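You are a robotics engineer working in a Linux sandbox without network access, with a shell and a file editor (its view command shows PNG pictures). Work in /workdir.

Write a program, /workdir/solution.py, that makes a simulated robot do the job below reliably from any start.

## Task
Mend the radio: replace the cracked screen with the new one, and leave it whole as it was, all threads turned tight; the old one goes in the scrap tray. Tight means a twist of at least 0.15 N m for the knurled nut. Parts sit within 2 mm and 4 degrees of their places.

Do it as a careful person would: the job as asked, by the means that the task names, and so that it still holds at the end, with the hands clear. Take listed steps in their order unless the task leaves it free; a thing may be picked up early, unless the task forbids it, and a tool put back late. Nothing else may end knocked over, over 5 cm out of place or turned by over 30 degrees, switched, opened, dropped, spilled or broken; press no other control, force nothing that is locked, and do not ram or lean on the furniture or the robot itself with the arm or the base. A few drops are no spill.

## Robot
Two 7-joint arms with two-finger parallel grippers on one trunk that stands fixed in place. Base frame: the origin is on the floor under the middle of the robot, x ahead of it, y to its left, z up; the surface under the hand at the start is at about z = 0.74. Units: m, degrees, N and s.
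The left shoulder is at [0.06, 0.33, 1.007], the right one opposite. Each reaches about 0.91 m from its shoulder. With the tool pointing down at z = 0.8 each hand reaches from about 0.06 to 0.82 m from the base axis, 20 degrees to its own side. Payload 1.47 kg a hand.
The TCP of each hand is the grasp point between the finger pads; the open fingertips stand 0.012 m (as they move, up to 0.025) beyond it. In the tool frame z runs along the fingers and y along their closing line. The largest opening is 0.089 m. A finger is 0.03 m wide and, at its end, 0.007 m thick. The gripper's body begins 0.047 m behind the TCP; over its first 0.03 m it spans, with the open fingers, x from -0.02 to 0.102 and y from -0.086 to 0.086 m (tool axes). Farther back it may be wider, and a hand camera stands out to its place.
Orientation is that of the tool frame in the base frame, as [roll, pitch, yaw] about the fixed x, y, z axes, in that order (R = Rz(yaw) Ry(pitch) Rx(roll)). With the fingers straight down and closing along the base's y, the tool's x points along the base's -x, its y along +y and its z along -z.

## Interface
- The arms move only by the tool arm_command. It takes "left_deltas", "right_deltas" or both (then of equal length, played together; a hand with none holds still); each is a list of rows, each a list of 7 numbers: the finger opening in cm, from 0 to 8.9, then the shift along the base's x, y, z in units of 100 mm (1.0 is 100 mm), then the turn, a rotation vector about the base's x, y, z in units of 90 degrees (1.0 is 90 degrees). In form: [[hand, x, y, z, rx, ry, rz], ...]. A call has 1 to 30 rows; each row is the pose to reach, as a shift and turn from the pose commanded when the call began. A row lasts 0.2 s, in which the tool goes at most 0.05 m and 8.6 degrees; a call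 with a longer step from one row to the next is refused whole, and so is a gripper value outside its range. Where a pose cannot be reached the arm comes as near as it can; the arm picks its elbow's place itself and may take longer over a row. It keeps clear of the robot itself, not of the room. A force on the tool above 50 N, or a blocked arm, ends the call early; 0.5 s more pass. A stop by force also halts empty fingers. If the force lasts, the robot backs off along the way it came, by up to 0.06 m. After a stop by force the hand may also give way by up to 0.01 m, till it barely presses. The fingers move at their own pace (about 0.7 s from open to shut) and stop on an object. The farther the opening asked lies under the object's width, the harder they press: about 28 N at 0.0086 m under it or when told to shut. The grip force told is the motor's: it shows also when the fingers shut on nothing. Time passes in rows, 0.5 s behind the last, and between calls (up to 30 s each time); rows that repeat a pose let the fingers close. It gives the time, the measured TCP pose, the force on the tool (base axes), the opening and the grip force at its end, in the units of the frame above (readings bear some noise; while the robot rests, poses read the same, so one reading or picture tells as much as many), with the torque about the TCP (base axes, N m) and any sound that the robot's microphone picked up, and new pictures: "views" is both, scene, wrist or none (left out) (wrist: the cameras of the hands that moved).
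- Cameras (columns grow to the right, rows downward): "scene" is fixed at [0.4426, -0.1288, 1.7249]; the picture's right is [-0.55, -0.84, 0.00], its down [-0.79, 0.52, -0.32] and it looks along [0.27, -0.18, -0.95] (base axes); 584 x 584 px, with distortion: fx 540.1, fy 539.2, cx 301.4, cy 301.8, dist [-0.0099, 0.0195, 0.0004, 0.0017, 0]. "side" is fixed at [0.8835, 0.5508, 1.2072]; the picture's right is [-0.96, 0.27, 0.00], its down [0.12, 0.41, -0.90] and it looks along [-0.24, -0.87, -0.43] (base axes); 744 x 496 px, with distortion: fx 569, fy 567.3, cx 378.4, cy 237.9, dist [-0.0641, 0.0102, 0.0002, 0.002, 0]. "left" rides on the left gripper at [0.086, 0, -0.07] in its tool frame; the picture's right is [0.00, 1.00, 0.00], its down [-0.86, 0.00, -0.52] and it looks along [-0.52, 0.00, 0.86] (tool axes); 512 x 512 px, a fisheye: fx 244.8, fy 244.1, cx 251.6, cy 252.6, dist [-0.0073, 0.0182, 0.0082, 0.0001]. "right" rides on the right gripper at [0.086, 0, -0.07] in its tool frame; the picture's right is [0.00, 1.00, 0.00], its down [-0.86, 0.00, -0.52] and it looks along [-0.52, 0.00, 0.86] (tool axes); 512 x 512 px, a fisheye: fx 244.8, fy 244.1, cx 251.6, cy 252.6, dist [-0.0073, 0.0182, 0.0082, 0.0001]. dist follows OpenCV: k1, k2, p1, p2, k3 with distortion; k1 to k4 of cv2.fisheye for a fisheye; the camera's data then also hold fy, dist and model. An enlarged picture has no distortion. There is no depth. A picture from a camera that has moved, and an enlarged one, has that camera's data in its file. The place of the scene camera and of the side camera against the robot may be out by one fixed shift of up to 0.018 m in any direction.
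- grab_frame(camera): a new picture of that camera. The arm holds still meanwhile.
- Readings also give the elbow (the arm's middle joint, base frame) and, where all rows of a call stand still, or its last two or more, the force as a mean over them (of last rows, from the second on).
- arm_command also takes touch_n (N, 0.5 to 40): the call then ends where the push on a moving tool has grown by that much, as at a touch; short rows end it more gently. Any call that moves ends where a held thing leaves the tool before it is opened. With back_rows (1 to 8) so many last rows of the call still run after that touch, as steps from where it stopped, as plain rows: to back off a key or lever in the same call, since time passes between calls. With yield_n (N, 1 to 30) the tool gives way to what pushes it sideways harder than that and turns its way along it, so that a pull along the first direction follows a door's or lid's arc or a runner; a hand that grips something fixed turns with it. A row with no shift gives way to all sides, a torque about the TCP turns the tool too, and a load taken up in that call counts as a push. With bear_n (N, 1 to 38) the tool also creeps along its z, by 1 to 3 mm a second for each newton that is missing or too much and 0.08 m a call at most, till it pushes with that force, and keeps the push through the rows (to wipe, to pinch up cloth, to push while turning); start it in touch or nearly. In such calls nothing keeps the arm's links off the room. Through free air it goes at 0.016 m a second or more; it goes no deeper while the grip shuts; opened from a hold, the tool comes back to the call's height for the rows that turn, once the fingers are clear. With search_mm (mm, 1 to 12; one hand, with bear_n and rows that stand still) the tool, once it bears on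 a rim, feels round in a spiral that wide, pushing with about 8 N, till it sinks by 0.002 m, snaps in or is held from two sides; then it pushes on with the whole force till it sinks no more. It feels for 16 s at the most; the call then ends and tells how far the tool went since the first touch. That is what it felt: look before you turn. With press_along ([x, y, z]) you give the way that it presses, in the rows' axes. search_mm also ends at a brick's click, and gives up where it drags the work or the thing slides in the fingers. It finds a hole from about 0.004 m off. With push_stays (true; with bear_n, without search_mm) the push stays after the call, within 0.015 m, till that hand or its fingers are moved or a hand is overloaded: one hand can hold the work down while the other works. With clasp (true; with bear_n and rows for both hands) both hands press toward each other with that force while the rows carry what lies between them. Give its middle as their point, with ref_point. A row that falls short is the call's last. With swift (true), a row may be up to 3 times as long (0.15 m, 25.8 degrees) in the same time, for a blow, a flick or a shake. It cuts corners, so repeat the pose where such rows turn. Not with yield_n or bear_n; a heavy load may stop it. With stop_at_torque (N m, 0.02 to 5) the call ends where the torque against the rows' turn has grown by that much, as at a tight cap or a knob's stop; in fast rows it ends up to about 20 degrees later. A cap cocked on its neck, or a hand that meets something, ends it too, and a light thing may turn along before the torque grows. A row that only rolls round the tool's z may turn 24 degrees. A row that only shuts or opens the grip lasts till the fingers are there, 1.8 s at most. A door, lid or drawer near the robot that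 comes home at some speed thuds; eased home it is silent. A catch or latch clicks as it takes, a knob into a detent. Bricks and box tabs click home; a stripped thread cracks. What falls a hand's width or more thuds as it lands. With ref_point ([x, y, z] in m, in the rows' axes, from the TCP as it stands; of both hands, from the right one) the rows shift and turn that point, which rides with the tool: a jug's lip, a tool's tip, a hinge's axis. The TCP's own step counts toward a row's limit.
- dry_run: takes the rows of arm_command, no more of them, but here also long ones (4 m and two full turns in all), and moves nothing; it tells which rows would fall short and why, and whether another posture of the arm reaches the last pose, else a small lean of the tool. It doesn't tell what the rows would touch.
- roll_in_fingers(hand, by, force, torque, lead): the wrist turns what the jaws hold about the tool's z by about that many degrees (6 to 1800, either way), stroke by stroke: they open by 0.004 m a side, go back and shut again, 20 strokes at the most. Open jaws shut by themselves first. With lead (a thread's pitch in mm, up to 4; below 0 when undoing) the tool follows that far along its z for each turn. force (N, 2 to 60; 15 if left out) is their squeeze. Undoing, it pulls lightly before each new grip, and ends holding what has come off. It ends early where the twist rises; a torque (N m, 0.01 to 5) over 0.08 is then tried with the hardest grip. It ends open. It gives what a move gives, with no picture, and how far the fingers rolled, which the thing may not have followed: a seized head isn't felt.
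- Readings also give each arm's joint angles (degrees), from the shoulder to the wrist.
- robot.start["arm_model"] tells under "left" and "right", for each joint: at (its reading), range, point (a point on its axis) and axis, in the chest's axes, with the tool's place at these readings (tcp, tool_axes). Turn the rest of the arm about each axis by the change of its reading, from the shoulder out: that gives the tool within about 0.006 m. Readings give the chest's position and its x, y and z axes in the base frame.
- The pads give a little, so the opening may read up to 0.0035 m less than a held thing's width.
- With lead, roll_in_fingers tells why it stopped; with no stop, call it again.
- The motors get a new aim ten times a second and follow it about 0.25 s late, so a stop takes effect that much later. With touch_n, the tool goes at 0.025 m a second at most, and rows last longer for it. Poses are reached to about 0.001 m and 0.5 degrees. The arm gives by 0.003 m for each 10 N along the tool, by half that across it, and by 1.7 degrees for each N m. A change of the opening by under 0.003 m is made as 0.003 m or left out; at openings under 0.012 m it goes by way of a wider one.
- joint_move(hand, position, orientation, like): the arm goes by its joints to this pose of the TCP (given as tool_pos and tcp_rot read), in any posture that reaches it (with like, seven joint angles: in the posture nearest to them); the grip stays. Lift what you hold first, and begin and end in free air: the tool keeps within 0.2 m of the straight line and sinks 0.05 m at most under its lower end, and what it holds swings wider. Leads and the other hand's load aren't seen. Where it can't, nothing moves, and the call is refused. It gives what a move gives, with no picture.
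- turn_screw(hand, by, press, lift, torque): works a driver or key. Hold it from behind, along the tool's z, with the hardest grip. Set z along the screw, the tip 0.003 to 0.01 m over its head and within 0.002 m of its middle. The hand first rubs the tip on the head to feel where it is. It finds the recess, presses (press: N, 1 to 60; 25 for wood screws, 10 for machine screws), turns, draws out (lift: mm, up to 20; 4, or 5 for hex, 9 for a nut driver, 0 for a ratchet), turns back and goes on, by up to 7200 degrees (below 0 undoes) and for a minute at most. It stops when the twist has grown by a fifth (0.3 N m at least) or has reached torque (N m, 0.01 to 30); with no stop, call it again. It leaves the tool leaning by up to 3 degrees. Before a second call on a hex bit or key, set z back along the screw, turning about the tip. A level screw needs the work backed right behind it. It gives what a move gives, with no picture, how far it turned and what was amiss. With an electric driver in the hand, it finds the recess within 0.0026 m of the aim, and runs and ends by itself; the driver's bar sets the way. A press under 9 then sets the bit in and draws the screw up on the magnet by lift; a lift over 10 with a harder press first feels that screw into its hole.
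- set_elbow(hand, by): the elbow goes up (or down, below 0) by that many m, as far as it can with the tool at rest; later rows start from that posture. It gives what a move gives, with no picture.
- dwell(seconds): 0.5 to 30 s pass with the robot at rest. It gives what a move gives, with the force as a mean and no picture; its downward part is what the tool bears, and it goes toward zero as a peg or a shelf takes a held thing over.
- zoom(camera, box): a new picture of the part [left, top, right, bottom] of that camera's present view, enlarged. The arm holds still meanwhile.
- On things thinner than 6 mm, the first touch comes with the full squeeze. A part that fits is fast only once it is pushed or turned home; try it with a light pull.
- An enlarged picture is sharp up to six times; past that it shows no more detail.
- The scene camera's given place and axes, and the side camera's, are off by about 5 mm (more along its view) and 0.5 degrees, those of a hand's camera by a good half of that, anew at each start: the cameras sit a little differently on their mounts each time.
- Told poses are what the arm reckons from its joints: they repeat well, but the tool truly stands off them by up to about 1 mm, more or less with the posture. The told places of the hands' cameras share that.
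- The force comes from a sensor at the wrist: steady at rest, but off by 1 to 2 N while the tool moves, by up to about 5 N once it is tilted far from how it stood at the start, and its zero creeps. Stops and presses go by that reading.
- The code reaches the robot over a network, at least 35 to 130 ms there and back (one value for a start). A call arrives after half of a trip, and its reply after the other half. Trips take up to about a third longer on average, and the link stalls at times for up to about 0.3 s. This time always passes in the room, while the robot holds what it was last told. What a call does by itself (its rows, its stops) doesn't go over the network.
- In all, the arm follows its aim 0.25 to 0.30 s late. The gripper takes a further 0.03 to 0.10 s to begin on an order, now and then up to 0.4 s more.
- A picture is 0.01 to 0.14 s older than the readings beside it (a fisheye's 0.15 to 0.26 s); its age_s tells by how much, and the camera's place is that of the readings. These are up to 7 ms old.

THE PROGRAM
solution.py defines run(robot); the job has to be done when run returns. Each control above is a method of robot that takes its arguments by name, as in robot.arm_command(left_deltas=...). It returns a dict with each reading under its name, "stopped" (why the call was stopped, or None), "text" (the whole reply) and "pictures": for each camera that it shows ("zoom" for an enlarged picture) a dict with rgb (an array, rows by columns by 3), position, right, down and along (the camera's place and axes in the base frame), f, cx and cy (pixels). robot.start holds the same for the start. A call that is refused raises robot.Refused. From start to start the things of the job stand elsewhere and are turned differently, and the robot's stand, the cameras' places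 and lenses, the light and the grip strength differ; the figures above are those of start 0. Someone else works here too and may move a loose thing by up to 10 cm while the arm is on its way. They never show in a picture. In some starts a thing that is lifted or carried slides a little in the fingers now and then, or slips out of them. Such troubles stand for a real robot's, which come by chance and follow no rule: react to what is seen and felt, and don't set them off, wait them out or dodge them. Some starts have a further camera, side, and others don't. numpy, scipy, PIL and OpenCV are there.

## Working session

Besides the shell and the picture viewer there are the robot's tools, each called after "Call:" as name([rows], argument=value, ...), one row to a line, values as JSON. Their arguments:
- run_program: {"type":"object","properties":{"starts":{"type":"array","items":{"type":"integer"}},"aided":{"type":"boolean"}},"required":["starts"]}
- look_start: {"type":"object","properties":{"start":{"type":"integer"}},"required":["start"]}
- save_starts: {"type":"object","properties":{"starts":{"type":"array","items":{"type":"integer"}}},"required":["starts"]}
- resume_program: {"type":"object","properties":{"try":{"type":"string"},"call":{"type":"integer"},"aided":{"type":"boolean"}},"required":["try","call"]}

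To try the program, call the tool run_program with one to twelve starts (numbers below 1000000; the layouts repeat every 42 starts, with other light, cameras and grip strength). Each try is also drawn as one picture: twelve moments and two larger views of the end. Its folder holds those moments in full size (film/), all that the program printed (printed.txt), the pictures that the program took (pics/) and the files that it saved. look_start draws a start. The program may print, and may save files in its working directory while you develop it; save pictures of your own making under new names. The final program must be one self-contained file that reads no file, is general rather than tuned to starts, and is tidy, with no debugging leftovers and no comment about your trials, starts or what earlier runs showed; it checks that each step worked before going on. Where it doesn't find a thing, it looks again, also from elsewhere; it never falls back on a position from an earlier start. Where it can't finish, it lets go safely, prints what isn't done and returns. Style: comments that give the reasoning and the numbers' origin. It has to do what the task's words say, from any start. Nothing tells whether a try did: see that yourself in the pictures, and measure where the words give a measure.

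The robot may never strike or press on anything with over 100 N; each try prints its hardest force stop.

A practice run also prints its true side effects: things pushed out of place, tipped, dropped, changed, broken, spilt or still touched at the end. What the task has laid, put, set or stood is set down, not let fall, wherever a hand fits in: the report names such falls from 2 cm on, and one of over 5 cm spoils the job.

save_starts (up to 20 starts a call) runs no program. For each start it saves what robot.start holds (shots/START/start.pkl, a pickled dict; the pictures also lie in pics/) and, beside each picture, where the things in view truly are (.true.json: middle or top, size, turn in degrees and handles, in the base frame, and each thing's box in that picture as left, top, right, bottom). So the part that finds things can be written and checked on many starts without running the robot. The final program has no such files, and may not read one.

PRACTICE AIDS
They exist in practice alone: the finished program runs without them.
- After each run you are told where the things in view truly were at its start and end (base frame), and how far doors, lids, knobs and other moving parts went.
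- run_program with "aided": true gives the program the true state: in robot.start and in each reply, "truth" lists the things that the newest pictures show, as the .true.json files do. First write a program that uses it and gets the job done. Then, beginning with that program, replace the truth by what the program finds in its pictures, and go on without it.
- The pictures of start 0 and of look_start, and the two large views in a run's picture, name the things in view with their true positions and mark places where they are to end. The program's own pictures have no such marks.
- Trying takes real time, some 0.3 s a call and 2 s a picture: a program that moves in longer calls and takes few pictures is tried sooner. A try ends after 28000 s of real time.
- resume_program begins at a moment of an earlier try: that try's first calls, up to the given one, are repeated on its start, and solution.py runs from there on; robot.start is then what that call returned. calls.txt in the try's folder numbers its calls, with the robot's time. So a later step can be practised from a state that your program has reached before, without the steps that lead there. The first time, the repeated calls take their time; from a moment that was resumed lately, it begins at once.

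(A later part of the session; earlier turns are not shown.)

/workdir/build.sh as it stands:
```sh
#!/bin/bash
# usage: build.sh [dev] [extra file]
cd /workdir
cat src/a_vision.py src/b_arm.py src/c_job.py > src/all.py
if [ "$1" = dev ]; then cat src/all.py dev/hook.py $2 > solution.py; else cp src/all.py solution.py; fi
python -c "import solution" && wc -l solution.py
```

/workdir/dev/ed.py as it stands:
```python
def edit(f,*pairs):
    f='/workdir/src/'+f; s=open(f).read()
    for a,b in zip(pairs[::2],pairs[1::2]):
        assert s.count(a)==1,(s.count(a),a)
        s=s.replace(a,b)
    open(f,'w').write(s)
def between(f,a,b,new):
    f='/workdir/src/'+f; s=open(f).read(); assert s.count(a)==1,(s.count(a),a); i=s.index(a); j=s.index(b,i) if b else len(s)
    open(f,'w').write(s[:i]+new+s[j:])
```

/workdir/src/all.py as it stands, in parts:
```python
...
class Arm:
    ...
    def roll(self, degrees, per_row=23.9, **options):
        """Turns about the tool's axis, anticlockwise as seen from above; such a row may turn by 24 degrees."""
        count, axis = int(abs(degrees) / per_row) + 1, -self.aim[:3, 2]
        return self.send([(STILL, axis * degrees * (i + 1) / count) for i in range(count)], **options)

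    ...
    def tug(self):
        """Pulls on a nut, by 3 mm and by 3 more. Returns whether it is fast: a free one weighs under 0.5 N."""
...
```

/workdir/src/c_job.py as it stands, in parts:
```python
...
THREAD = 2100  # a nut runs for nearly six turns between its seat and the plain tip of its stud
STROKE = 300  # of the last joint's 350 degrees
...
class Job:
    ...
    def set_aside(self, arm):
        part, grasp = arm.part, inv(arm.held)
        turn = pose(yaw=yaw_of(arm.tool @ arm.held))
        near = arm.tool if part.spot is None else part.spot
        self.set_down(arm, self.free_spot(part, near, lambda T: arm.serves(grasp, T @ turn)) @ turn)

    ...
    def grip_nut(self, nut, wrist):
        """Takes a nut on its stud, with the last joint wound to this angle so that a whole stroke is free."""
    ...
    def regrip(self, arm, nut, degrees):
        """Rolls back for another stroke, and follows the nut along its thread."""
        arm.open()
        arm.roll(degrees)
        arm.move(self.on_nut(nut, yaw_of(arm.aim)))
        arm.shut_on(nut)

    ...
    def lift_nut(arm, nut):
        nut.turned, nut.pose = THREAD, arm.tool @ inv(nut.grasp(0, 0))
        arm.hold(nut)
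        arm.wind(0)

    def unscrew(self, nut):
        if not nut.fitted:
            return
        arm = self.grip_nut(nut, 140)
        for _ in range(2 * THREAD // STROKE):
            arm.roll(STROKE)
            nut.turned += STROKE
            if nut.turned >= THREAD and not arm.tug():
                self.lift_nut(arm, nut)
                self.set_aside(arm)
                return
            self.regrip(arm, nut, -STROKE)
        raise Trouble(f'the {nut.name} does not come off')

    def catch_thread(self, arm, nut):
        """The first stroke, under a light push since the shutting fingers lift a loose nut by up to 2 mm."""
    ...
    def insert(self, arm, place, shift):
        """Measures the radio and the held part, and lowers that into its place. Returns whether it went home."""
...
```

Call:
resume_program(try="049_start185", call=99, aided=true)

```text
start 185: the program ran to its end; ended at 177 s after 5 calls; force stops 0; side effects: rr nut0 is still touched; picture: runs/052_start185/film.png
truly, at the start (base frame, m): radio body middle [0.51, -0.165, 0.773], turned -84.0 degrees; new screen middle [0.677, -0.177, 0.749], turned 171.0 degrees; screen frame middle [0.445, -0.173, 0.775], turned -84.0 degrees; face plate middle [0.491, -0.167, 0.783], turned -84.0 degrees; knurled nut middle [0.434, -0.11, 0.789], turned -84.0 degrees; knurled nut middle [0.448, -0.237, 0.789], turned -84.0 degrees; cracked screen middle [0.445, -0.173, 0.77], turned -84.0 degrees; scrap top [0.612, 0.133, 0.744], turned -125.0 degrees; scrap tray middle [0.612, 0.133, 0.752], turned -125.0 degrees
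truly, at the end (base frame, m): radio body middle [0.51, -0.166, 0.773], turned -83.0 degrees; new screen middle [0.677, -0.177, 0.749], turned 171.0 degrees; screen frame middle [0.445, -0.173, 0.775], turned -83.0 degrees; face plate middle [0.491, -0.168, 0.783], turned -83.0 degrees; knurled nut middle [0.434, -0.11, 0.807], turned 151.0 degrees; knurled nut middle [0.449, -0.237, 0.789], turned -83.0 degrees; cracked screen middle [0.445, -0.173, 0.77], turned -83.0 degrees; scrap top [0.612, 0.133, 0.744], turned -125.0 degrees; scrap tray middle [0.612, 0.133, 0.752], turned -125.0 degrees
[('face ', [491, -167, 783], -84.0), ('knurl', [434, -109, 795], 151.0)]
0 [ 433.9 -109.3  818.4] [-1.2, -1.3, -0.4] [-0.02, -0.01, 0.01] 0.0248 None [('face ', [491, -168, 783], -83.0), ('knurl', [434, -110, 798], 151.0)]
1 [ 433.9 -109.5  821.3] [-0.1, 0.0, -0.2] [0.01, -0.01, 0.0] 0.0248 None [('face ', [491, -168, 783], -83.0), ('knurl', [434, -110, 801], 151.0)]
2 [ 433.7 -109.5  824.4] [0.3, -0.1, -0.3] [0.02, 0.05, 0.0] 0.0248 None [('face ', [491, -168, 783], -83.0), ('knurl', [434, -110, 804], 151.0)]
3 [ 433.5 -109.4  827.4] [-0.1, 0.0, 0.0] [0.0, -0.02, 0.0] 0.0248 None [('face ', [491, -168, 783], -83.0), ('knurl', [434, -110, 807], 151.0)]
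```

Call:
resume_program(try="049_start191", call=147, aided=true)

```text
start 191: the program ran to its end; ended at 244 s after 5 calls; force stops 0; side effects: rr nut0 is still touched; picture: runs/053_start191/film.png
truly, at the start (base frame, m): radio body middle [0.707, -0.343, 0.773], turned -71.0 degrees; new screen middle [0.689, -0.149, 0.749], turned 144.0 degrees; screen frame middle [0.645, -0.364, 0.775], turned -71.0 degrees; face plate middle [0.688, -0.349, 0.783], turned -71.0 degrees; knurled nut middle [0.62, -0.305, 0.789], turned -71.0 degrees; knurled nut middle [0.662, -0.426, 0.789], turned -71.0 degrees; cracked screen middle [0.645, -0.364, 0.77], turned -71.0 degrees; scrap top [0.611, 0.016, 0.744], turned 153.0 degrees; scrap tray middle [0.611, 0.016, 0.752], turned 153.0 degrees
truly, at the end (base frame, m): radio body middle [0.705, -0.342, 0.773], turned -70.0 degrees; new screen middle [0.689, -0.149, 0.749], turned 144.0 degrees; screen frame middle [0.643, -0.364, 0.775], turned -70.0 degrees; face plate middle [0.686, -0.349, 0.783], turned -70.0 degrees; knurled nut middle [0.619, -0.304, 0.807], turned 156.0 degrees; knurled nut middle [0.661, -0.426, 0.789], turned -70.0 degrees; cracked screen middle [0.643, -0.364, 0.77], turned -70.0 degrees; scrap top [0.611, 0.016, 0.744], turned 153.0 degrees; scrap tray middle [0.611, 0.016, 0.752], turned 153.0 degrees; leaflet middle [0.983, -0.198, 0.873], turned -95.0 degrees
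[('face ', [686, -348, 783], -71.0), ('knurl', [618, -304, 795], 156.0)]
0 [ 617.9 -305.1  818.4] [-2.3, -0.3, 0.1] [-0.03, 0.06, -0.01] 0.025 None [('face ', [686, -349, 783], -70.0), ('knurl', [618, -305, 798], 156.0)]
1 [ 618.7 -304.1  821.1] [-0.1, -0.1, -0.1] [0.02, -0.01, -0.01] 0.025 None [('face ', [686, -349, 783], -70.0), ('knurl', [619, -304, 801], 156.0)]
2 [ 618.7 -304.5  824. ] [0.1, -0.2, -0.3] [0.02, 0.02, 0.0] 0.025 None [('face ', [686, -349, 783], -70.0), ('knurl', [619, -304, 804], 156.0)]
3 [ 618.6 -304.3  827.2] [0.0, -0.2, -0.3] [0.02, 0.01, 0.0] 0.025 None [('face ', [686, -349, 783], -70.0), ('knurl', [619, -304, 807], 156.0)]
```

```bash
cd /workdir && python - <<'E'
import sys; sys.path.insert(0,'dev')
from ed import edit
edit('c_job.py','''    def unscrew(self, nut):
        if not nut.fitted:
            return
        arm = self.grip_nut(nut, 140)
        for _ in range(2 * THREAD // STROKE):
            arm.roll(STROKE)
            nut.turned += STROKE
            if nut.turned >= THREAD and not arm.tug():
                self.lift_nut(arm, nut)
                self.set_aside(arm)
                return
            self.regrip(arm, nut, -STROKE)
''','''    def unscrew(self, nut):
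        """Turns the nut only while it is fast: one that lies free on the thread's end may bind and drag the radio."""
        if not nut.fitted:
            return
        arm = self.grip_nut(nut, 140)
        for stroke in range(2 * THREAD // STROKE):
            if nut.turned >= THREAD and not arm.tug():
                self.lift_nut(arm, nut)
                self.set_aside(arm)
                return
            if stroke:
                self.regrip(arm, nut, -STROKE)
            arm.roll(STROKE)
            nut.turned += STROKE
''')
E
./build.sh && python dev/mock.py 0 1 2 3 | cut -c1-120; ./build.sh dev dev/drop.py
grep -v -E "recog|cand " runs/049_start188/log.txt | cut -c1-230 > /tmp/l188.txt; n=$(grep -n "does not go into its seat" /tmp/l188.txt | cut -d: -f1); sed -n "$((n-75)),$((n+5))p" /tmp/l188.txt
```

```text
1437 solution.py
0 OK t 684 tilt 20 {'left', 'right'} [] ['the radio is mended']
1 OK t 639 tilt 0 {'right'} [] ['the radio is mended']
2 OK t 667 tilt 5 {'right'} [] ['the radio is mended']
3 OK t 685 tilt 20 {'left', 'right'} [] ['the radio is mended']
1561 solution.py
    [ 664.4 #406] r move 4 [ 0.   -1.05 -0.43 -0.01 -0.03 -0.   -0.01]  -> [ 624.3 -126.7  852.2] [-180.0, 0.1, 7.3] F [0.3, -0.1, -0.1] Mz 0.0 w 0.0235 g 27.7 j 3 33 20 20 | 
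  [ 664.4 #407] askew NUT measure_hold<insert (623.5 -126.9 814.9 | 0.1 0.1 -22.9) d (-1.1 -0.6 -1.2 | -0.0 0.0 0.0) q 1.00 pic 407
    [ 666.0 #408] r move 4 [ 0.    1.15 -0.07  1.16 -0.03 -0.   -0.  ]  -> [ 624.7 -127.8  853. ] [-180.0, 0.1, 7.3] F [0.2, -0.2, -0.1] Mz 0.0 w 0.0235 g 27.8 j 3 33 20 20 | 
    [ 667.5 #409] r move 4 [  0.     0.16   0.18 -19.23  -0.03  -0.    -0.  ] {'touch_n': 4} -> [ 625.2 -127.2  833.9] [-180.0, 0.1, 7.3] F [0.1, -0.2, 0.1] Mz 0.02 w 0.0235 g 27.5 j 3 34 19 20 | 
    [ 669.1 #410] r move 9 [  0.   0.   0. -17.   0.  -0.   0.] {'touch_n': 3} -> [ 625.2 -126.6  828.5] [-180.0, 0.1, 7.3] F [0.2, -0.1, 0.4] Mz 0.01 w 0.0235 g 28.0 j 4 35 19 20 | stopped in row 5 (right hand): TOUCH
    [ 670.2 #411] r move 6 [  0.     0.     0.   -11.54   0.    -0.     0.  ] {'touch_n': 3} -> [ 625.2 -126.5  828.5] [-180.0, 0.1, 7.3] F [0.1, -0.2, 0.4] Mz 0.01 w 0.0235 g 27.7 j 4 35 19 20 | stopped in row 3 (right hand): TOU
    [ 672.0 #412] r move 6 [ 0.    0.    0.   -3.54  0.   -0.    0.  ]  -> [ 625.4 -126.4  828.4] [-180.0, 0.1, 7.3] F [-1.7, -1.0, 5.3] Mz 0.01 w 0.0235 g 27.3 j 4 35 19 20 | 
    [ 672.9 #413] r move 1 [0.   0.   0.   3.44 0.   0.   0.  ]  -> [ 624.5 -126.7  828.4] [-180.0, 0.1, 7.3] F [0.2, -0.3, -0.2] Mz 0.01 w 0.0235 g 28.1 j 4 35 19 20 | 
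    [ 674.1 #414] r move 3 [0. 0. 0. 3. 0. 0. 0.]  -> [ 625.5 -126.5  831.6] [-180.0, 0.1, 7.3] F [0.3, -0.3, -0.2] Mz 0.01 w 0.0235 g 27.8 j 4 35 19 20 | 
    [ 675.3 #415] r move 3 [0. 0. 0. 3. 0. 0. 0.]  -> [ 625.3 -126.8  834.6] [-180.0, 0.1, 7.3] F [0.2, 0.0, -0.1] Mz 0.01 w 0.0235 g 28.0 j 4 34 19 20 | 
    [ 676.4 #416] r move 2 [ 0.    0.    0.   18.87  0.    0.    0.  ]  -> [ 625.1 -126.7  853.4] [-180.0, 0.0, 7.3] F [0.1, -0.2, -0.1] Mz 0.0 w 0.0235 g 27.6 j 3 33 19 20 | 
    [ 677.8 #417] r move 4 [ 0.    0.94  0.35  0.   -0.   -0.    0.  ]  -> [ 626.1 -127.   853.2] [-180.0, 0.1, 7.3] F [0.2, 0.0, -0.1] Mz 0.01 w 0.0235 g 27.4 j 3 33 19 20 | 
  [ 677.8 #418] fit PLATE confirm<confirm_radio (646.4 -205.4 765.8 | 0.0 0.0 -112.9) d (-0.1 -0.2 -0.1 | 0.0 0.0 -0.0) q 1.00 pic 418
    [ 679.5 #419] r move 4 [ 0.    0.8   0.52  0.02 -0.03 -0.   -0.  ]  -> [ 627.2 -125.9  853.4] [-180.0, 0.1, 7.3] F [-0.1, -0.2, -0.2] Mz 0.01 w 0.0235 g 27.8 j 4 33 19 20 | 
  [ 679.5 #420] askew NUT measure_hold<insert (626.4 -126.2 816.2 | 0.1 0.1 -22.9) d (-0.0 -0.0 0.0 | 0.0 0.0 0.0) q 1.00 pic 420
    [ 681.1 #421] r move 4 [ 0.   -0.06 -0.1  -0.07 -0.03 -0.   -0.  ]  -> [ 627.2 -125.9  853.4] [-180.0, 0.1, 7.3] F [0.1, -0.2, -0.2] Mz 0.01 w 0.0235 g 27.7 j 4 33 19 20 | 
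    [ 682.6 #422] r move 4 [  0.    -0.07  -0.13 -19.44  -0.03  -0.    -0.  ] {'touch_n': 4} -> [ 626.8 -126.6  834.1] [-180.0, 0.1, 7.3] F [0.6, -0.1, 0.0] Mz 0.01 w 0.0235 g 28.3 j 4 35 19 20 | 
    [ 684.2 #423] r move 9 [  0.   0.   0. -17.   0.  -0.  -0.] {'touch_n': 3} -> [ 627.  -126.6  828.6] [-180.0, 0.1, 7.3] F [0.8, -0.2, 0.5] Mz 0.01 w 0.0235 g 27.9 j 4 35 18 20 | stopped in row 5 (right hand): TOUCH
    [ 685.3 #424] r move 6 [  0.     0.     0.   -11.75   0.    -0.    -0.  ] {'touch_n': 3} -> [ 626.9 -126.6  828.6] [-180.0, 0.1, 7.3] F [0.9, -0.1, 0.3] Mz 0.01 w 0.0235 g 28.3 j 4 35 18 20 | stopped in row 2 (right hand): TOU
    [ 687.1 #425] r move 6 [ 0.    0.    0.   -3.75  0.   -0.   -0.  ]  -> [ 627.3 -126.4  828.5] [-180.0, 0.1, 7.3] F [-1.7, -1.3, 6.5] Mz 0.01 w 0.0235 g 28.0 j 4 35 18 20 | 
    [ 688.0 #426] r move 1 [0.   0.   0.   3.65 0.   0.   0.  ]  -> [ 626.3 -126.1  828.6] [179.5, 0.1, 7.3] F [0.6, -0.1, 0.7] Mz 0.02 w 0.0235 g 27.7 j 4 35 18 21 | 
    [ 689.2 #427] r move 3 [0. 0. 0. 3. 0. 0. 0.]  -> [ 626.8 -126.4  831.4] [179.5, 0.0, 7.3] F [0.4, -0.4, 0.1] Mz 0.0 w 0.0235 g 28.0 j 4 35 18 21 | 
    [ 690.5 #428] r move 3 [0. 0. 0. 3. 0. 0. 0.]  -> [ 626.6 -126.6  834.6] [179.5, 0.0, 7.3] F [0.4, -0.3, 0.0] Mz 0.01 w 0.0235 g 28.0 j 4 34 18 21 | 
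    [ 691.5 #429] r move 2 [ 0.    0.    0.   18.74  0.    0.    0.  ]  -> [ 627.  -126.3  853.2] [179.5, 0.0, 7.3] F [0.4, -0.4, -0.5] Mz 0.01 w 0.0235 g 28.2 j 4 33 19 20 | 
    [ 693.0 #430] r move 4 [ 0.   -0.94 -0.35  0.    0.    0.   -0.  ]  -> [ 626.1 -126.3  853.1] [179.5, 0.0, 7.3] F [0.5, -0.3, -0.4] Mz 0.0 w 0.0235 g 27.6 j 4 33 19 20 | 
  [ 693.0 #431] fit PLATE confirm<confirm_radio (646.7 -205.6 766.1 | 0.0 0.0 -112.9) d (0.0 0.3 0.3 | 0.0 0.0 0.0) q 1.00 pic 431
    [ 694.6 #432] r move 4 [ 0.    0.1  -1.26  0.04  0.12  0.04  0.  ]  -> [ 625.9 -128.1  852.8] [179.5, 0.0, 7.3] F [0.6, -0.3, 0.1] Mz 0.01 w 0.0235 g 27.7 j 4 33 19 20 | 
  [ 694.6 #433] askew NUT measure_hold<insert (625.7 -128.6 816.1 | -0.3 -0.3 -22.9) d (0.4 0.2 0.5 | 0.0 0.0 -0.0) q 1.00 pic 433
    [ 696.2 #434] r move 4 [ 0.   -0.4   0.02 -0.41  0.12  0.04 -0.  ]  -> [ 625.7 -128.   852.6] [-180.0, -0.1, 7.3] F [0.6, -0.5, 0.0] Mz 0.0 w 0.0235 g 27.4 j 4 33 19 20 | 
    [ 697.7 #435] r move 4 [  0.    -0.01   0.03 -19.03  -0.04   0.06  -0.  ] {'touch_n': 4} -> [ 625.4 -127.7  833.7] [-180.0, -0.1, 7.3] F [0.4, -0.1, -0.1] Mz 0.01 w 0.0235 g 28.1 j 4 34 18 20 | 
    [ 699.3 #436] r move 9 [  0.   0.   0. -17.  -0.  -0.   0.] {'touch_n': 3} -> [ 625.7 -127.8  828.7] [-180.0, -0.1, 7.3] F [0.7, -0.3, 0.3] Mz 0.01 w 0.0235 g 28.1 j 4 35 18 20 | stopped in row 5 (right hand): TOUCH
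    [ 700.4 #437] r move 7 [  0.     0.     0.   -12.06  -0.    -0.     0.  ] {'touch_n': 3} -> [ 625.8 -127.8  828.7] [-180.0, -0.1, 7.3] F [0.7, -0.3, 0.2] Mz 0.01 w 0.0235 g 27.7 j 4 35 18 20 | stopped in row 3 (right hand): TO
    [ 702.4 #438] r move 7 [ 0.  0.  0. -4. -0. -0.  0.]  -> [ 626.1 -127.6  828.6] [-180.0, -0.1, 7.3] F [-1.8, -1.4, 6.8] Mz 0.01 w 0.0235 g 27.7 j 4 35 18 20 | 
    [ 703.3 #439] r move 1 [0.  0.  0.  3.9 0.  0.  0. ]  -> [ 625.2 -127.6  828.6] [-180.0, -0.1, 7.3] F [0.9, -0.4, 0.7] Mz 0.01 w 0.0235 g 27.4 j 4 34 18 20 | 
    [ 704.5 #440] r move 3 [0. 0. 0. 3. 0. 0. 0.]  -> [ 625.9 -127.6  831.3] [-180.0, -0.1, 7.3] F [0.4, -0.3, 0.0] Mz 0.01 w 0.0235 g 28.1 j 4 34 18 20 | 
    [ 705.8 #441] r move 3 [0. 0. 0. 3. 0. 0. 0.]  -> [ 626.  -127.6  834.2] [-180.0, -0.1, 7.3] F [0.4, -0.5, -0.2] Mz 0.01 w 0.0235 g 27.6 j 4 34 18 20 | 
    [ 706.8 #442] r move 2 [ 0.   0.   0.  18.1  0.   0.   0. ]  -> [ 625.4 -127.6  853.2] [-180.0, -0.1, 7.3] F [0.2, -0.5, -0.3] Mz 0.0 w 0.0235 g 27.6 j 4 32 19 20 | 
    [ 708.2 #443] r move 4 [0.   0.17 0.99 0.   0.   0.   0.  ]  -> [ 625.7 -126.5  852.8] [-180.0, -0.1, 7.3] F [0.3, -0.6, -0.3] Mz 0.0 w 0.0235 g 28.2 j 4 33 19 20 | 
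  [ 708.2 #444] fit PLATE confirm<confirm_radio (646.6 -205.3 765.9 | 0.0 0.0 -112.9) d (-0.2 -0.2 -0.2 | 0.0 0.0 -0.0) q 1.00 pic 444
    [ 709.9 #445] r move 4 [ 0.   -0.82  0.83 -0.03 -0.04  0.06 -0.01]  -> [ 624.7 -126.7  852.9] [-180.0, -0.1, 7.3] F [0.3, -0.5, -0.2] Mz 0.0 w 0.0235 g 27.4 j 4 32 19 20 | 
  [ 709.9 #446] askew NUT measure_hold<insert (624.6 -126.9 816.3 | 0.2 -0.1 -22.9) d (0.1 0.1 0.1 | 0.0 0.0 0.0) q 1.00 pic 446
    [ 711.7 #447] r move 4 [ 0.   -0.03  0.21 -0.15 -0.04  0.06 -0.  ]  -> [ 624.7 -125.6  852.6] [-180.0, -0.1, 7.3] F [0.3, -0.6, 0.1] Mz 0.0 w 0.0235 g 28.1 j 4 33 19 20 | 
    [ 713.2 #448] r move 4 [  0.     0.05  -0.11 -19.22  -0.04   0.06  -0.  ] {'touch_n': 4} -> [ 624.9 -126.1  833.1] [-180.0, -0.1, 7.3] F [0.3, -0.4, -0.2] Mz 0.02 w 0.0235 g 27.6 j 4 34 18 20 | 
    [ 714.6 #449] r move 9 [  0.   0.   0. -17.   0.  -0.  -0.] {'touch_n': 3} -> [ 625.3 -126.4  828.5] [-179.9, 0.4, 7.3] F [0.5, -0.2, 0.6] Mz 0.01 w 0.0235 g 28.2 j 4 35 18 20 | stopped in row 4 (right hand): TOUCH
    [ 715.8 #450] r move 7 [  0.     0.     0.   -12.12   0.    -0.    -0.  ] {'touch_n': 3} -> [ 625.2 -126.4  828.5] [-179.9, 0.4, 7.3] F [0.5, -0.1, 0.7] Mz 0.01 w 0.0235 g 27.9 j 4 35 18 20 | stopped in row 3 (right hand): TOU
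    [ 717.9 #451] r move 7 [ 0.  0.  0. -4.  0. -0. -0.]  -> [ 625.6 -126.2  828.4] [180.0, 0.4, 7.3] F [-1.9, -1.3, 7.0] Mz 0.01 w 0.0235 g 28.5 j 4 35 18 20 | 
    [ 718.7 #452] r move 1 [0.  0.  0.  3.9 0.  0.  0. ]  -> [ 624.7 -126.   828.5] [-179.9, 0.4, 7.3] F [0.6, -0.2, 0.8] Mz 0.01 w 0.0235 g 28.4 j 4 35 18 20 | 
    [ 719.9 #453] r move 3 [0. 0. 0. 3. 0. 0. 0.]  -> [ 625.3 -126.   831.6] [-179.9, 0.4, 7.3] F [0.2, -0.3, -0.2] Mz 0.01 w 0.0235 g 28.1 j 4 35 18 20 | 
    [ 721.2 #454] r move 3 [0. 0. 0. 3. 0. 0. 0.]  -> [ 625.5 -126.   834.4] [-179.9, 0.4, 7.3] F [0.3, -0.5, -0.1] Mz 0.0 w 0.0235 g 27.8 j 4 34 18 20 | 
    [ 722.2 #455] r move 2 [ 0.    0.    0.   18.21  0.    0.    0.  ]  -> [ 625.2 -126.1  853.3] [-179.9, 0.4, 7.3] F [0.3, -0.5, -0.2] Mz 0.0 w 0.0235 g 28.2 j 4 33 18 19 | 
    [ 723.7 #456] r move 4 [ 0.    0.77 -0.64  0.    0.    0.    0.  ]  -> [ 626.3 -126.8  852.7] [-179.9, 0.4, 7.3] F [0.5, -0.3, -0.2] Mz 0.0 w 0.0235 g 28.3 j 4 33 18 19 | 
  [ 723.7 #457] fit PLATE confirm<confirm_radio (646.7 -205.4 765.9 | 0.0 0.0 -112.9) d (0.1 0.2 -0.0 | 0.0 0.0 0.0) q 1.00 pic 457
    [ 725.3 #458] r move 4 [ 0.    0.69 -0.7  -0.03 -0.05 -0.1   0.  ]  -> [ 626.3 -126.8  852.8] [-179.9, 0.4, 7.3] F [0.5, -0.3, -0.2] Mz 0.01 w 0.0235 g 28.1 j 4 33 18 19 | 
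  [ 725.3 #459] askew NUT measure_hold<insert (625.9 -126.9 816.2 | 0.0 0.4 -22.9) d (-0.0 0.0 -0.0 | 0.0 0.0 -0.0) q 1.00 pic 459
    [ 726.9 #460] r move 4 [ 0.    0.08 -0.19 -0.03 -0.05 -0.1  -0.  ]  -> [ 626.3 -127.3  852.4] [179.5, 0.0, 7.3] F [0.4, -0.5, -0.4] Mz 0.01 w 0.0235 g 28.0 j 5 33 18 20 | 
    [ 728.4 #461] r move 4 [  0.     0.07  -0.03 -19.19   0.12   0.04  -0.  ] {'touch_n': 4} -> [ 626.4 -127.1  832.7] [179.5, 0.0, 7.3] F [0.3, -0.6, -0.1] Mz 0.02 w 0.0235 g 27.5 j 5 34 17 20 | 
    [ 729.9 #462] r move 9 [  0.   0.   0. -17.  -0.  -0.   0.] {'touch_n': 3} -> [ 626.9 -126.9  828.5] [179.5, 0.0, 7.3] F [0.5, -0.3, 0.3] Mz 0.01 w 0.0235 g 27.7 j 5 35 17 20 | stopped in row 5 (right hand): TOUCH
    [ 731.1 #463] r move 7 [  0.     0.     0.   -12.12  -0.    -0.     0.  ] {'touch_n': 3} -> [ 626.9 -127.1  828.5] [179.5, 0.0, 7.3] F [0.5, -0.4, 0.3] Mz 0.01 w 0.0235 g 28.1 j 5 35 17 20 | stopped in row 3 (right hand): TOUC
    [ 733.2 #464] r move 7 [ 0.  0.  0. -4. -0. -0.  0.]  -> [ 627.3 -126.9  828.4] [179.6, 0.0, 7.3] F [-1.5, -0.5, 6.4] Mz 0.01 w 0.0235 g 28.3 j 5 35 17 20 | 
    [ 734.0 #465] r move 1 [0.  0.  0.  3.9 0.  0.  0. ]  -> [ 626.2 -128.   828.7] [179.5, 0.0, 7.3] F [0.3, -0.6, 0.7] Mz 0.02 w 0.0235 g 27.7 j 5 35 17 20 | 
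    [ 735.2 #466] r move 3 [0. 0. 0. 3. 0. 0. 0.]  -> [ 626.2 -127.7  831.5] [179.5, 0.0, 7.3] F [0.6, -0.3, 0.0] Mz 0.01 w 0.0235 g 28.2 j 5 34 17 20 | 
    [ 736.5 #467] r move 3 [0. 0. 0. 3. 0. 0. 0.]  -> [ 625.9 -127.5  834.7] [179.5, 0.0, 7.3] F [0.7, -0.4, 0.0] Mz 0.01 w 0.0235 g 28.3 j 5 34 17 20 | 
    [ 737.5 #468] r move 2 [ 0.    0.    0.   18.24  0.    0.    0.  ]  -> [ 626.6 -127.2  852.3] [180.0, 0.0, 7.3] F [0.9, -0.5, -0.1] Mz 0.01 w 0.0235 g 27.8 j 4 33 18 19 | 
    [ 739.0 #469] r move 4 [ 0.   -0.77  0.64  0.    0.    0.   -0.  ]  -> [ 625.9 -127.2  852.3] [180.0, 0.0, 7.3] F [0.7, -0.6, 0.0] Mz 0.01 w 0.0235 g 28.7 j 4 33 18 19 | 
  [ 739.0 #470] fit PLATE confirm<confirm_radio (646.7 -205.4 766.0 | 0.0 0.0 -112.9) d (-0.0 0.0 0.0 | 0.0 0.0 -0.0) q 1.00 pic 470
    [ 740.6 #471] r move 4 [ 0.    0.17  1.12  0.1  -0.03  0.03 -0.01]  -> [ 625.8 -126.2  852.2] [180.0, 0.0, 7.3] F [0.6, -0.7, -0.1] Mz 0.01 w 0.0235 g 27.7 j 5 33 18 19 | 
  [ 740.6 #472] askew NUT measure_hold<insert (625.7 -126.4 815.6 | 0.1 -0.0 -22.9) d (0.0 0.0 0.1 | -0.0 0.0 0.0) q 1.00 pic 472
    [ 742.2 #473] r move 4 [ 0.    0.01  0.13  0.08 -0.03  0.03 -0.  ]  -> [ 625.8 -126.2  852.3] [180.0, 0.0, 7.3] F [0.6, -0.6, 0.0] Mz 0.01 w 0.0235 g 27.9 j 5 33 18 19 | 
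    [ 743.7 #474] r move 4 [  0.     0.04   0.13 -19.13  -0.03   0.03  -0.  ] {'touch_n': 4} -> [ 625.8 -126.1  833.4] [180.0, 0.0, 7.3] F [0.4, -0.7, 0.2] Mz 0.01 w 0.0235 g 27.9 j 5 34 17 20 | 
    [ 745.4 #475] r move 9 [  0.   0.   0. -17.   0.  -0.  -0.] {'touch_n': 3} -> [ 626.3 -125.3  828.6] [180.0, 0.0, 7.3] F [0.7, -0.4, 0.3] Mz 0.01 w 0.0235 g 27.8 j 5 35 17 20 | stopped in row 5 (right hand): TOUCH
    [ 746.5 #476] r move 7 [  0.     0.     0.   -12.23   0.    -0.    -0.  ] {'touch_n': 3} -> [ 626.3 -125.3  828.6] [180.0, 0.0, 7.3] F [0.7, -0.4, 0.3] Mz 0.01 w 0.0235 g 28.3 j 5 35 17 20 | stopped in row 3 (right hand): TOUC
    [ 748.5 #477] r move 7 [ 0.  0.  0. -4.  0. -0. -0.]  -> [ 626.7 -125.1  828.5] [179.9, 0.0, 7.3] F [-1.8, -1.4, 6.8] Mz 0.01 w 0.0235 g 27.9 j 5 35 17 20 | 
    [ 749.4 #478] r move 1 [0.  0.  0.  3.9 0.  0.  0. ]  -> [ 625.6 -125.1  828.5] [180.0, 0.0, 7.3] F [1.1, -0.6, 0.6] Mz 0.01 w 0.0235 g 28.1 j 5 35 17 20 | 
    [ 750.6 #479] r move 3 [0. 0. 0. 3. 0. 0. 0.]  -> [ 626.4 -125.6  831.5] [180.0, 0.1, 7.3] F [0.9, -0.3, 0.2] Mz 0.01 w 0.0235 g 27.5 j 5 34 17 20 | 
    [ 751.8 #480] r move 3 [0. 0. 0. 3. 0. 0. 0.]  -> [ 626.2 -125.6  834.5] [180.0, 0.0, 7.3] F [0.4, -0.5, 0.0] Mz 0.0 w 0.0235 g 27.3 j 5 34 17 20 | 
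screw the left nut on tight: the left nut does not go into its seat
  [ 751.8 #480] spot left nut (520.0 -50.0 740.0 | 0.0 0.0 0.0)
    [ 752.9 #481] r move 2 [ 0.    0.    0.   18.08  0.    0.    0.  ]  -> [ 626.6 -125.1  852.6] [179.7, 0.4, 7.3] F [0.9, -0.1, -0.1] Mz 0.0 w 0.0235 g 27.9 j 5 33 17 20 | 
    [ 755.3 #482] r move 9 [   0.   -105.77   75.99    0.      0.     -0.      0.01]  -> [520.3 -50.  852.5] [179.6, 0.5, 7.2] F [0.5, -0.4, 0.1] Mz 0.01 w 0.0235 g 28.1 j 11 22 21 31 | 
  [ 755.3 #483] askew NUT measure_hold<set_down (519.9 -50.4 815.9 | -0.5 0.2 -23.0) d (-0.0 -0.0 -0.0 | -0.0 0.0 -0.0) q 1.00 pic 483
    [ 756.9 #484] r move 4 [ 0.   -0.01  0.06  0.06  0.1  -0.11  0.03]  -> [520.4 -50.  852.5] [179.6, 0.5, 7.2] F [0.6, -0.3, 0.0] Mz 0.01 w 0.0235 g 28.3 j 12 22 21 31 | 
```

```bash
cd /workdir && n=$(grep -n "does not go into its seat" /tmp/l188.txt | cut -d: -f1); sed -n "$((n-100)),$((n-75))p" /tmp/l188.txt; echo; sed -n "$((n+5)),$((n+40))p" /tmp/l188.txt; ls runs/049_start188/f03[89]* runs/049_start188/f04* runs/049_start188/f050* | tr '\n' ' '
```

```text
    [ 630.1 #379] r move 8 [  3.1  -17.99  -1.73  78.     0.09  -0.11  34.71]  -> [ 631.2 -209.2  921.8] [-180.0, 0.1, 11.9] F [0.7, 0.0, 0.2] Mz 0.01 w 0.0311 g 0.2 j -4 25 20 6 | 
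    [ 632.8 #381] r move 9 [   3.1  -175.8   108.91  -77.94    0.01   -0.03   18.23]  -> [ 455.2 -100.2  844.4] [179.9, 0.1, 30.0] F [0.4, -0.5, 0.0] Mz 0.01 w 0.0311 g 0.1 j 1 9 28 5 | 
    [ 634.6 #383] r move 5 [  4.15  34.66  20.33  -0.12   0.04  -0.01 -10.02]  -> [490.3 -80.1 843.3] [179.9, 0.1, 20.3] F [0.5, -0.2, -0.1] Mz 0.01 w 0.0412 g 0.1 j 4 16 26 17 | 
  [ 634.6 #384] fit NUT confirm<pick (489.8 -79.7 739.5 | 0.0 0.0 -9.9) d (-0.3 0.0 -0.1 | 0.0 0.0 -0.0) q 1.00 pic 384
    [ 636.3 #385] r move 4 [ 4.15 -0.08  0.24  0.21  0.04 -0.02 -0.06]  -> [490.4 -79.1 844.5] [179.9, 0.1, 20.3] F [0.4, -0.1, 0.1] Mz 0.01 w 0.0412 g 0.0 j 4 16 26 17 | 
    [ 640.2 #386] r move 16 [  4.15  -0.11  -0.16 -76.15   0.04  -0.02  -0.06] {'touch_n': 5} -> [490.2 -79.8 768.1] [179.9, 0.1, 20.3] F [0.7, -0.4, 0.1] Mz 0.01 w 0.0412 g 0.0 j 7 25 22 21 | 
    [ 641.2 #387] r set_fingers 1 [0. 0. 0. 0. 0. 0. 0.]  -> [490.2 -79.8 768. ] [179.9, 0.1, 20.3] F [0.7, -0.5, 0.1] Mz 0.01 w 0.0241 g 27.4 j 7 25 22 21 | 
    [ 643.9 #388] r move 10 [ 0.  0.  0. 76.  0.  0.  0.]  -> [489.5 -79.5 844.3] [179.9, 0.1, 20.3] F [0.3, -0.1, 0.0] Mz 0.0 w 0.0241 g 27.6 j 5 16 25 17 | 
  [ 643.9 #389] askew NUT measure_hold<pick (489.6 -79.6 816.4 | 0.0 0.0 -9.9) d (0.4 -0.2 0.1 | 0.0 0.0 -0.0) q 1.00 pic 389
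    [ 646.5 #390] r move 9 [  0.   134.87 -47.57   0.    -0.12   0.07 -12.8 ]  -> [ 625.2 -127.6  844.3] [-180.0, 0.1, 7.3] F [0.6, -0.3, 0.2] Mz 0.01 w 0.0235 g 27.8 j 3 33 20 20 | 
  [ 646.5 #391] fit PLATE confirm<confirm_radio (646.6 -205.5 766.1 | 0.0 0.0 -112.9) d (-0.4 0.3 0.0 | 0.0 0.0 0.0) q 0.99 pic 391
    [ 648.2 #392] r move 4 [ 0.    0.34  0.38 -0.09 -0.03 -0.    0.01]  -> [ 625.1 -127.5  844.3] [-180.0, 0.1, 7.3] F [0.6, -0.1, 0.3] Mz 0.01 w 0.0235 g 27.7 j 3 33 20 20 | 
  [ 648.2 #393] askew NUT measure_hold<insert (625.6 -127.6 808.2 | 0.1 0.1 -22.9) d (0.3 0.1 -8.2 | 0.0 0.0 0.0) q 1.00 pic 393
    [ 649.2 #394] r move 1 [0.   0.   0.   7.98 0.   0.   0.  ]  -> [ 624.5 -127.1  852. ] [-180.0, 0.0, 7.3] F [0.1, -0.3, -0.1] Mz 0.01 w 0.0235 g 27.4 j 3 33 20 20 | 
    [ 650.6 #395] r move 4 [ 0.   -0.28  0.23 -0.   -0.03 -0.    0.  ]  -> [ 624.5 -127.1  851.7] [-180.0, 0.1, 7.3] F [0.0, -0.3, -0.1] Mz 0.01 w 0.0235 g 27.7 j 3 33 20 20 | 
    [ 652.1 #396] r move 4 [  0.     0.14   0.07 -18.91  -0.03  -0.     0.  ] {'touch_n': 4} -> [ 624.8 -126.6  832.6] [-180.0, 0.1, 7.3] F [0.4, -0.2, 0.3] Mz 0.01 w 0.0235 g 27.9 j 3 34 19 21 | 
    [ 653.6 #397] r move 9 [  0.   0.   0. -17.   0.  -0.   0.] {'touch_n': 3} -> [ 625.2 -126.5  828.5] [-180.0, 0.1, 7.3] F [0.2, -0.3, 0.3] Mz 0.02 w 0.0235 g 28.3 j 3 35 19 21 | stopped in row 5 (right hand): TOUCH
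    [ 654.8 #398] r move 7 [  0.     0.     0.   -12.45   0.    -0.     0.  ] {'touch_n': 3} -> [ 625.2 -126.5  828.5] [-180.0, 0.1, 7.3] F [0.2, -0.4, 0.2] Mz 0.02 w 0.0235 g 27.7 j 3 35 19 21 | stopped in row 3 (right hand): TOU
    [ 656.8 #399] r move 7 [ 0.  0.  0. -4.  0. -0.  0.]  -> [ 625.5 -126.2  828.4] [-180.0, 0.1, 7.3] F [-2.4, -1.4, 6.7] Mz 0.01 w 0.0235 g 28.3 j 3 35 19 21 | 
    [ 657.8 #400] r move 1 [0.  0.  0.  3.9 0.  0.  0. ]  -> [ 624.8 -127.   828.3] [-180.0, 0.1, 7.3] F [-0.4, -0.7, 0.5] Mz 0.01 w 0.0235 g 27.8 j 3 35 19 21 | 
    [ 659.1 #401] r move 3 [0. 0. 0. 3. 0. 0. 0.]  -> [ 625.  -126.5  831.6] [-180.0, 0.1, 7.3] F [0.8, -0.2, 0.1] Mz 0.01 w 0.0235 g 27.7 j 3 34 19 21 | 
    [ 660.3 #402] r move 3 [0. 0. 0. 3. 0. 0. 0.]  -> [ 624.9 -126.8  834.6] [-180.0, 0.1, 7.3] F [0.3, -0.3, -0.1] Mz 0.0 w 0.0235 g 28.0 j 3 34 19 20 | 
    [ 661.4 #403] r move 2 [ 0.    0.    0.   17.67  0.    0.    0.  ]  -> [ 625.1 -126.7  851.9] [-180.0, 0.1, 7.3] F [0.3, 0.0, -0.3] Mz 0.0 w 0.0235 g 27.6 j 3 33 20 20 | 
    [ 662.8 #404] r move 4 [0. 0. 0. 0. 0. 0. 0.]  -> [ 625.2 -126.8  852.1] [-180.0, 0.1, 7.3] F [0.5, 0.1, -0.3] Mz 0.0 w 0.0235 g 28.1 j 3 33 20 20 | 
  [ 662.8 #405] fit PLATE confirm<confirm_radio (646.5 -205.5 765.9 | 0.0 0.0 -112.9) d (0.1 -0.0 -0.3 | 0.0 0.0 -0.0) q 1.00 pic 405
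    [ 664.4 #406] r move 4 [ 0.   -1.05 -0.43 -0.01 -0.03 -0.   -0.01]  -> [ 624.3 -126.7  852.2] [-180.0, 0.1, 7.3] F [0.3, -0.1, -0.1] Mz 0.0 w 0.0235 g 27.7 j 3 33 20 20 | 

    [ 756.9 #484] r move 4 [ 0.   -0.01  0.06  0.06  0.1  -0.11  0.03]  -> [520.4 -50.  852.5] [179.6, 0.5, 7.2] F [0.6, -0.3, 0.0] Mz 0.01 w 0.0235 g 28.3 j 12 22 21 31 | 
    [ 760.2 #485] r move 13 [  0.    -0.06   0.07 -63.97   0.1   -0.11   0.03] {'touch_n': 4} -> [520.1 -49.6 788.2] [-180.0, -0.1, 7.3] F [0.5, -0.6, -0.1] Mz 0.02 w 0.0235 g 28.1 j 13 28 19 33 | 
    [ 762.5 #486] r move 11 [  0.   0.   0. -20.  -0.   0.   0.] {'touch_n': 2.5} -> [520.2 -49.9 776.1] [-180.0, -0.1, 7.3] F [0.7, -0.4, 0.2] Mz 0.02 w 0.0235 g 28.0 j 13 30 18 33 | stopped in row 9 (right hand): TOUCH
    [ 763.6 #487] r move 4 [ 0.    0.    0.   -7.48 -0.    0.    0.  ] {'touch_n': 2.5} -> [520.1 -50.  776.1] [-180.0, -0.1, 7.3] F [0.7, -0.6, -0.1] Mz 0.02 w 0.0235 g 28.2 j 13 30 18 33 | stopped in row 3 (right hand): TOUCH
    [ 764.7 #488] r set_fingers 1 [4.15 0.   0.   0.   0.   0.   0.  ]  -> [520.1 -50.  776.1] [-180.0, -0.1, 7.3] F [0.5, -0.5, -0.1] Mz 0.02 w 0.0412 g 0.1 j 13 30 18 33 | 
    [ 766.1 #489] r move 4 [ 4.15  0.    0.   67.9   0.    0.    0.  ]  -> [519.6 -49.4 844.6] [180.0, -0.2, 7.2] F [0.5, -0.5, 0.2] Mz 0.0 w 0.0412 g 0.0 j 12 22 20 31 | 
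    [ 768.6 #490] r move 9 [   4.15  111.86 -158.73   78.      0.12   -0.08    4.69]  -> [ 632.1 -208.2  922.1] [-179.9, -0.2, 11.8] F [0.4, -0.6, 0.2] Mz 0.01 w 0.0412 g 0.0 j -1 24 16 5 | 
    [ 771.3 #492] r move 9 [   4.15 -146.24  137.62  -78.03   -0.05    0.04   19.4 ]  -> [485.6 -70.7 843.9] [-179.9, 0.0, 31.5] F [0.5, -0.2, 0.3] Mz 0.01 w 0.0412 g 0.0 j 7 16 24 6 | 
    [ 773.1 #494] r move 5 [ 4.15 34.99 20.57  0.03 -0.02 -0.02  5.72]  -> [521.1 -50.5 843.9] [-179.9, 0.0, 36.9] F [0.5, -0.2, 0.0] Mz 0.0 w 0.0412 g 0.1 j 9 23 24 2 | 
  [ 773.1 #495] fit NUT confirm<pick (520.9 -50.3 739.6 | 0.0 0.0 -22.9) d (0.2 -0.0 0.0 | 0.0 0.0 0.0) q 1.00 pic 495
    [ 774.7 #496] r move 4 [ 4.15  0.2   0.11  0.03 -0.02 -0.02  0.06]  -> [521.1 -49.6 844. ] [-179.9, 0.0, 36.9] F [0.8, -0.4, -0.2] Mz 0.01 w 0.0412 g 0.0 j 9 23 24 2 | 
    [ 778.5 #497] r move 16 [  4.15  -0.01  -0.18 -76.    -0.02  -0.02   0.06] {'touch_n': 5} -> [521.1 -50.1 767.9] [-179.9, 0.0, 36.9] F [0.6, -0.4, 0.0] Mz 0.01 w 0.0412 g 0.0 j 11 31 20 5 | 
    [ 779.8 #498] r set_fingers 1 [0. 0. 0. 0. 0. 0. 0.]  -> [521.  -50.1 767.9] [-179.9, 0.0, 37.4] F [0.5, -0.6, 0.1] Mz 0.01 w 0.0244 g 28.2 j 11 31 20 5 | 
    [ 782.4 #499] r move 10 [ 0.  0.  0. 76.  0.  0.  0.]  -> [520.9 -50.1 844.4] [-179.9, 0.0, 37.4] F [0.9, -0.6, 0.0] Mz 0.01 w 0.0244 g 27.9 j 9 23 23 2 | 
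  [ 782.4 #500] askew NUT measure_hold<pick (520.8 -50.3 816.5 | 0.0 0.0 -22.9) d (-0.1 -0.2 0.0 | 0.0 0.0 -0.0) q 1.00 pic 500
    [ 785.1 #501] r move 9 [  0.   104.58 -76.73   0.     0.08   0.06   0.29]  -> [ 625.4 -126.7  844. ] [-179.9, 0.0, 37.4] F [0.5, -0.1, 0.0] Mz 0.01 w 0.0244 g 28.5 j 2 34 21 -9 | 
  [ 785.1 #502] fit PLATE confirm<confirm_radio (646.3 -205.6 766.0 | 0.0 0.0 -113.0) d (0.3 -0.3 -0.3 | 0.0 0.0 -0.0) q 0.95 pic 502
    [ 786.7 #503] r move 4 [ 0.   -0.24 -0.16  0.    0.   -0.   -0.05]  -> [ 625.4 -126.7  843.9] [-179.9, 0.0, 37.4] F [0.4, -0.3, 0.0] Mz 0.01 w 0.0244 g 28.2 j 2 34 21 -9 | 
  [ 786.7 #504] askew NUT measure_hold<insert (625.2 -126.9 816.0 | 0.0 0.0 -22.9) d (-0.1 -0.1 -0.1 | 0.0 0.0 -0.0) q 1.00 pic 504
    [ 788.3 #505] r move 4 [ 0.    0.07 -0.04  0.03  0.   -0.   -0.02]  -> [ 625.4 -126.7  843.9] [-179.9, 0.0, 37.4] F [0.5, -0.2, -0.2] Mz 0.01 w 0.0244 g 27.7 j 2 34 21 -9 | 
    [ 789.8 #506] r move 4 [  0.     0.    -0.08 -19.23   0.    -0.    -0.02] {'touch_n': 4} -> [ 625.6 -127.4  824.6] [-179.9, 0.0, 37.4] F [0.7, -0.3, 0.0] Mz 0.02 w 0.0244 g 28.1 j 2 35 20 -8 | 
    [ 791.3 #507] r move 9 [  0.   0.   0. -17.   0.   0.   0.] {'touch_n': 3} -> [ 626.  -127.   819.7] [-179.9, 0.0, 37.4] F [0.4, -0.5, 0.4] Mz 0.01 w 0.0241 g 28.3 j 3 36 20 -8 | stopped in row 5 (right hand): TOUCH
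    [ 792.4 #508] r move 6 [  0.     0.     0.   -11.96   0.     0.     0.  ] {'touch_n': 3} -> [ 626.  -127.   819.6] [-179.9, 0.0, 37.4] F [0.1, -0.8, 0.4] Mz 0.02 w 0.0241 g 27.7 j 3 36 20 -8 | stopped in row 3 (right hand): TO
    [ 794.3 #509] r move 6 [ 0.    0.    0.   -3.86  0.    0.    0.  ]  -> [ 626.  -127.   819.3] [-179.9, 0.0, 37.4] F [-2.2, -1.5, 5.4] Mz 0.02 w 0.0241 g 27.9 j 3 36 20 -8 | 
    [ 795.1 #510] r move 1 [0.   0.   0.   3.56 0.   0.   0.  ]  -> [ 625.8 -127.1  819.3] [-179.9, 0.0, 37.4] F [0.1, -0.6, 0.9] Mz 0.02 w 0.0241 g 28.7 j 3 36 20 -8 | 
    [ 796.3 #511] r move 3 [0. 0. 0. 3. 0. 0. 0.]  -> [ 625.8 -127.2  822.1] [-179.9, 0.0, 37.4] F [0.7, -0.6, -0.1] Mz 0.01 w 0.0241 g 27.9 j 2 36 20 -8 | 
    [ 797.6 #512] r move 3 [0. 0. 0. 3. 0. 0. 0.]  -> [ 625.7 -127.2  825.3] [-179.9, 0.0, 37.4] F [0.4, -0.6, 0.0] Mz 0.0 w 0.0241 g 28.2 j 2 35 20 -8 | 
    [ 798.6 #513] r move 2 [ 0.   0.   0.  18.7  0.   0.   0. ]  -> [ 625.6 -127.1  843.8] [-179.8, 0.0, 37.4] F [0.0, -0.7, -0.2] Mz -0.01 w 0.0235 g 27.5 j 2 34 21 -9 | 
    [ 800.1 #514] r move 4 [ 0.  0.  0.  0. -0.  0.  0.]  -> [ 626.  -126.9  844.2] [-179.9, 0.0, 37.4] F [0.3, -0.4, 0.3] Mz 0.01 w 0.0235 g 28.0 j 2 34 21 -9 | 
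  [ 800.1 #515] fit PLATE confirm<confirm_radio (646.5 -205.4 765.9 | 0.0 0.0 -113.0) d (-0.2 0.1 -0.1 | 0.0 0.0 -0.0) q 0.95 pic 515
    [ 801.7 #516] r move 4 [ 0.   -0.78 -0.44 -0.06  0.   -0.   -0.02]  -> [ 625.  -127.   844.2] [-179.9, 0.0, 37.4] F [0.4, -0.5, 0.3] Mz 0.01 w 0.0235 g 28.0 j 2 34 21 -9 | 
  [ 801.7 #517] askew NUT measure_hold<insert (624.9 -127.2 819.4 | 0.0 0.0 -22.9) d (0.1 0.1 3.1 | 0.0 0.0 0.0) q 1.00 pic 517
    [ 803.3 #518] r move 4 [ 0.   -0.16 -0.15 -0.06  0.    0.   -0.02]  -> [ 624.9 -128.1  844.2] [-179.9, 0.0, 37.4] F [0.2, -0.4, 0.3] Mz 0.01 w 0.0235 g 27.9 j 2 33 21 -9 | 
    [ 805.0 #519] r move 5 [  0.    -0.06   0.21 -22.59   0.     0.    -0.02] {'touch_n': 4} -> [ 624.2 -127.5  820.9] [-179.9, 0.0, 37.4] F [0.5, -0.4, 0.1] Mz 0.02 w 0.0235 g 28.0 j 3 35 20 -8 | 
    [ 807.0 #520] r move 9 [  0.   0.   0. -17.   0.  -0.  -0.] {'touch_n': 3} -> [ 624.6 -127.3  812.8] [-179.9, 0.0, 37.4] F [0.3, -0.8, 0.3] Mz 0.02 w 0.0235 g 27.8 j 3 36 20 -8 | stopped in row 7 (right hand): TOUCH
    [ 808.2 #521] r move 5 [ 0.    0.    0.   -8.33  0.   -0.   -0.  ] {'touch_n': 3} -> [ 624.6 -127.3  812.8] [-179.9, 0.0, 37.4] F [0.3, -0.7, 0.5] Mz 0.01 w 0.0235 g 28.0 j 3 36 20 -8 | stopped in row 3 (right hand): TOUCH
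runs/049_start188/f0380.jpg runs/049_start188/f0382.jpg runs/049_start188/f0384.jpg runs/049_start188/f0389.jpg runs/049_start188/f0391.jpg runs/049_start188/f0393.jpg runs/049_start188/f0405.jpg runs/049_start188/f0407.jpg runs/049_start188/f0418.jpg runs/049_start188/f0420.jpg runs/049_start188/f0431.jpg runs/049_start188/f0433.jpg runs/049_start188/f0444.jpg runs/049_start188/f0446.jpg runs/049_start188/f0457.jpg runs/049_start188/f0459.jpg runs/049_start188/f0470.jpg runs/049_start188/f0472.jpg runs/049_start188/f0483.jpg runs/049_start188/f0491.jpg runs/049_start188/f0493.jpg runs/049_start188/f0495.jpg runs/049_start188/f0500.jpg runs/049_start188/f0502.jpg runs/049_start188/f0504.jpg 
```

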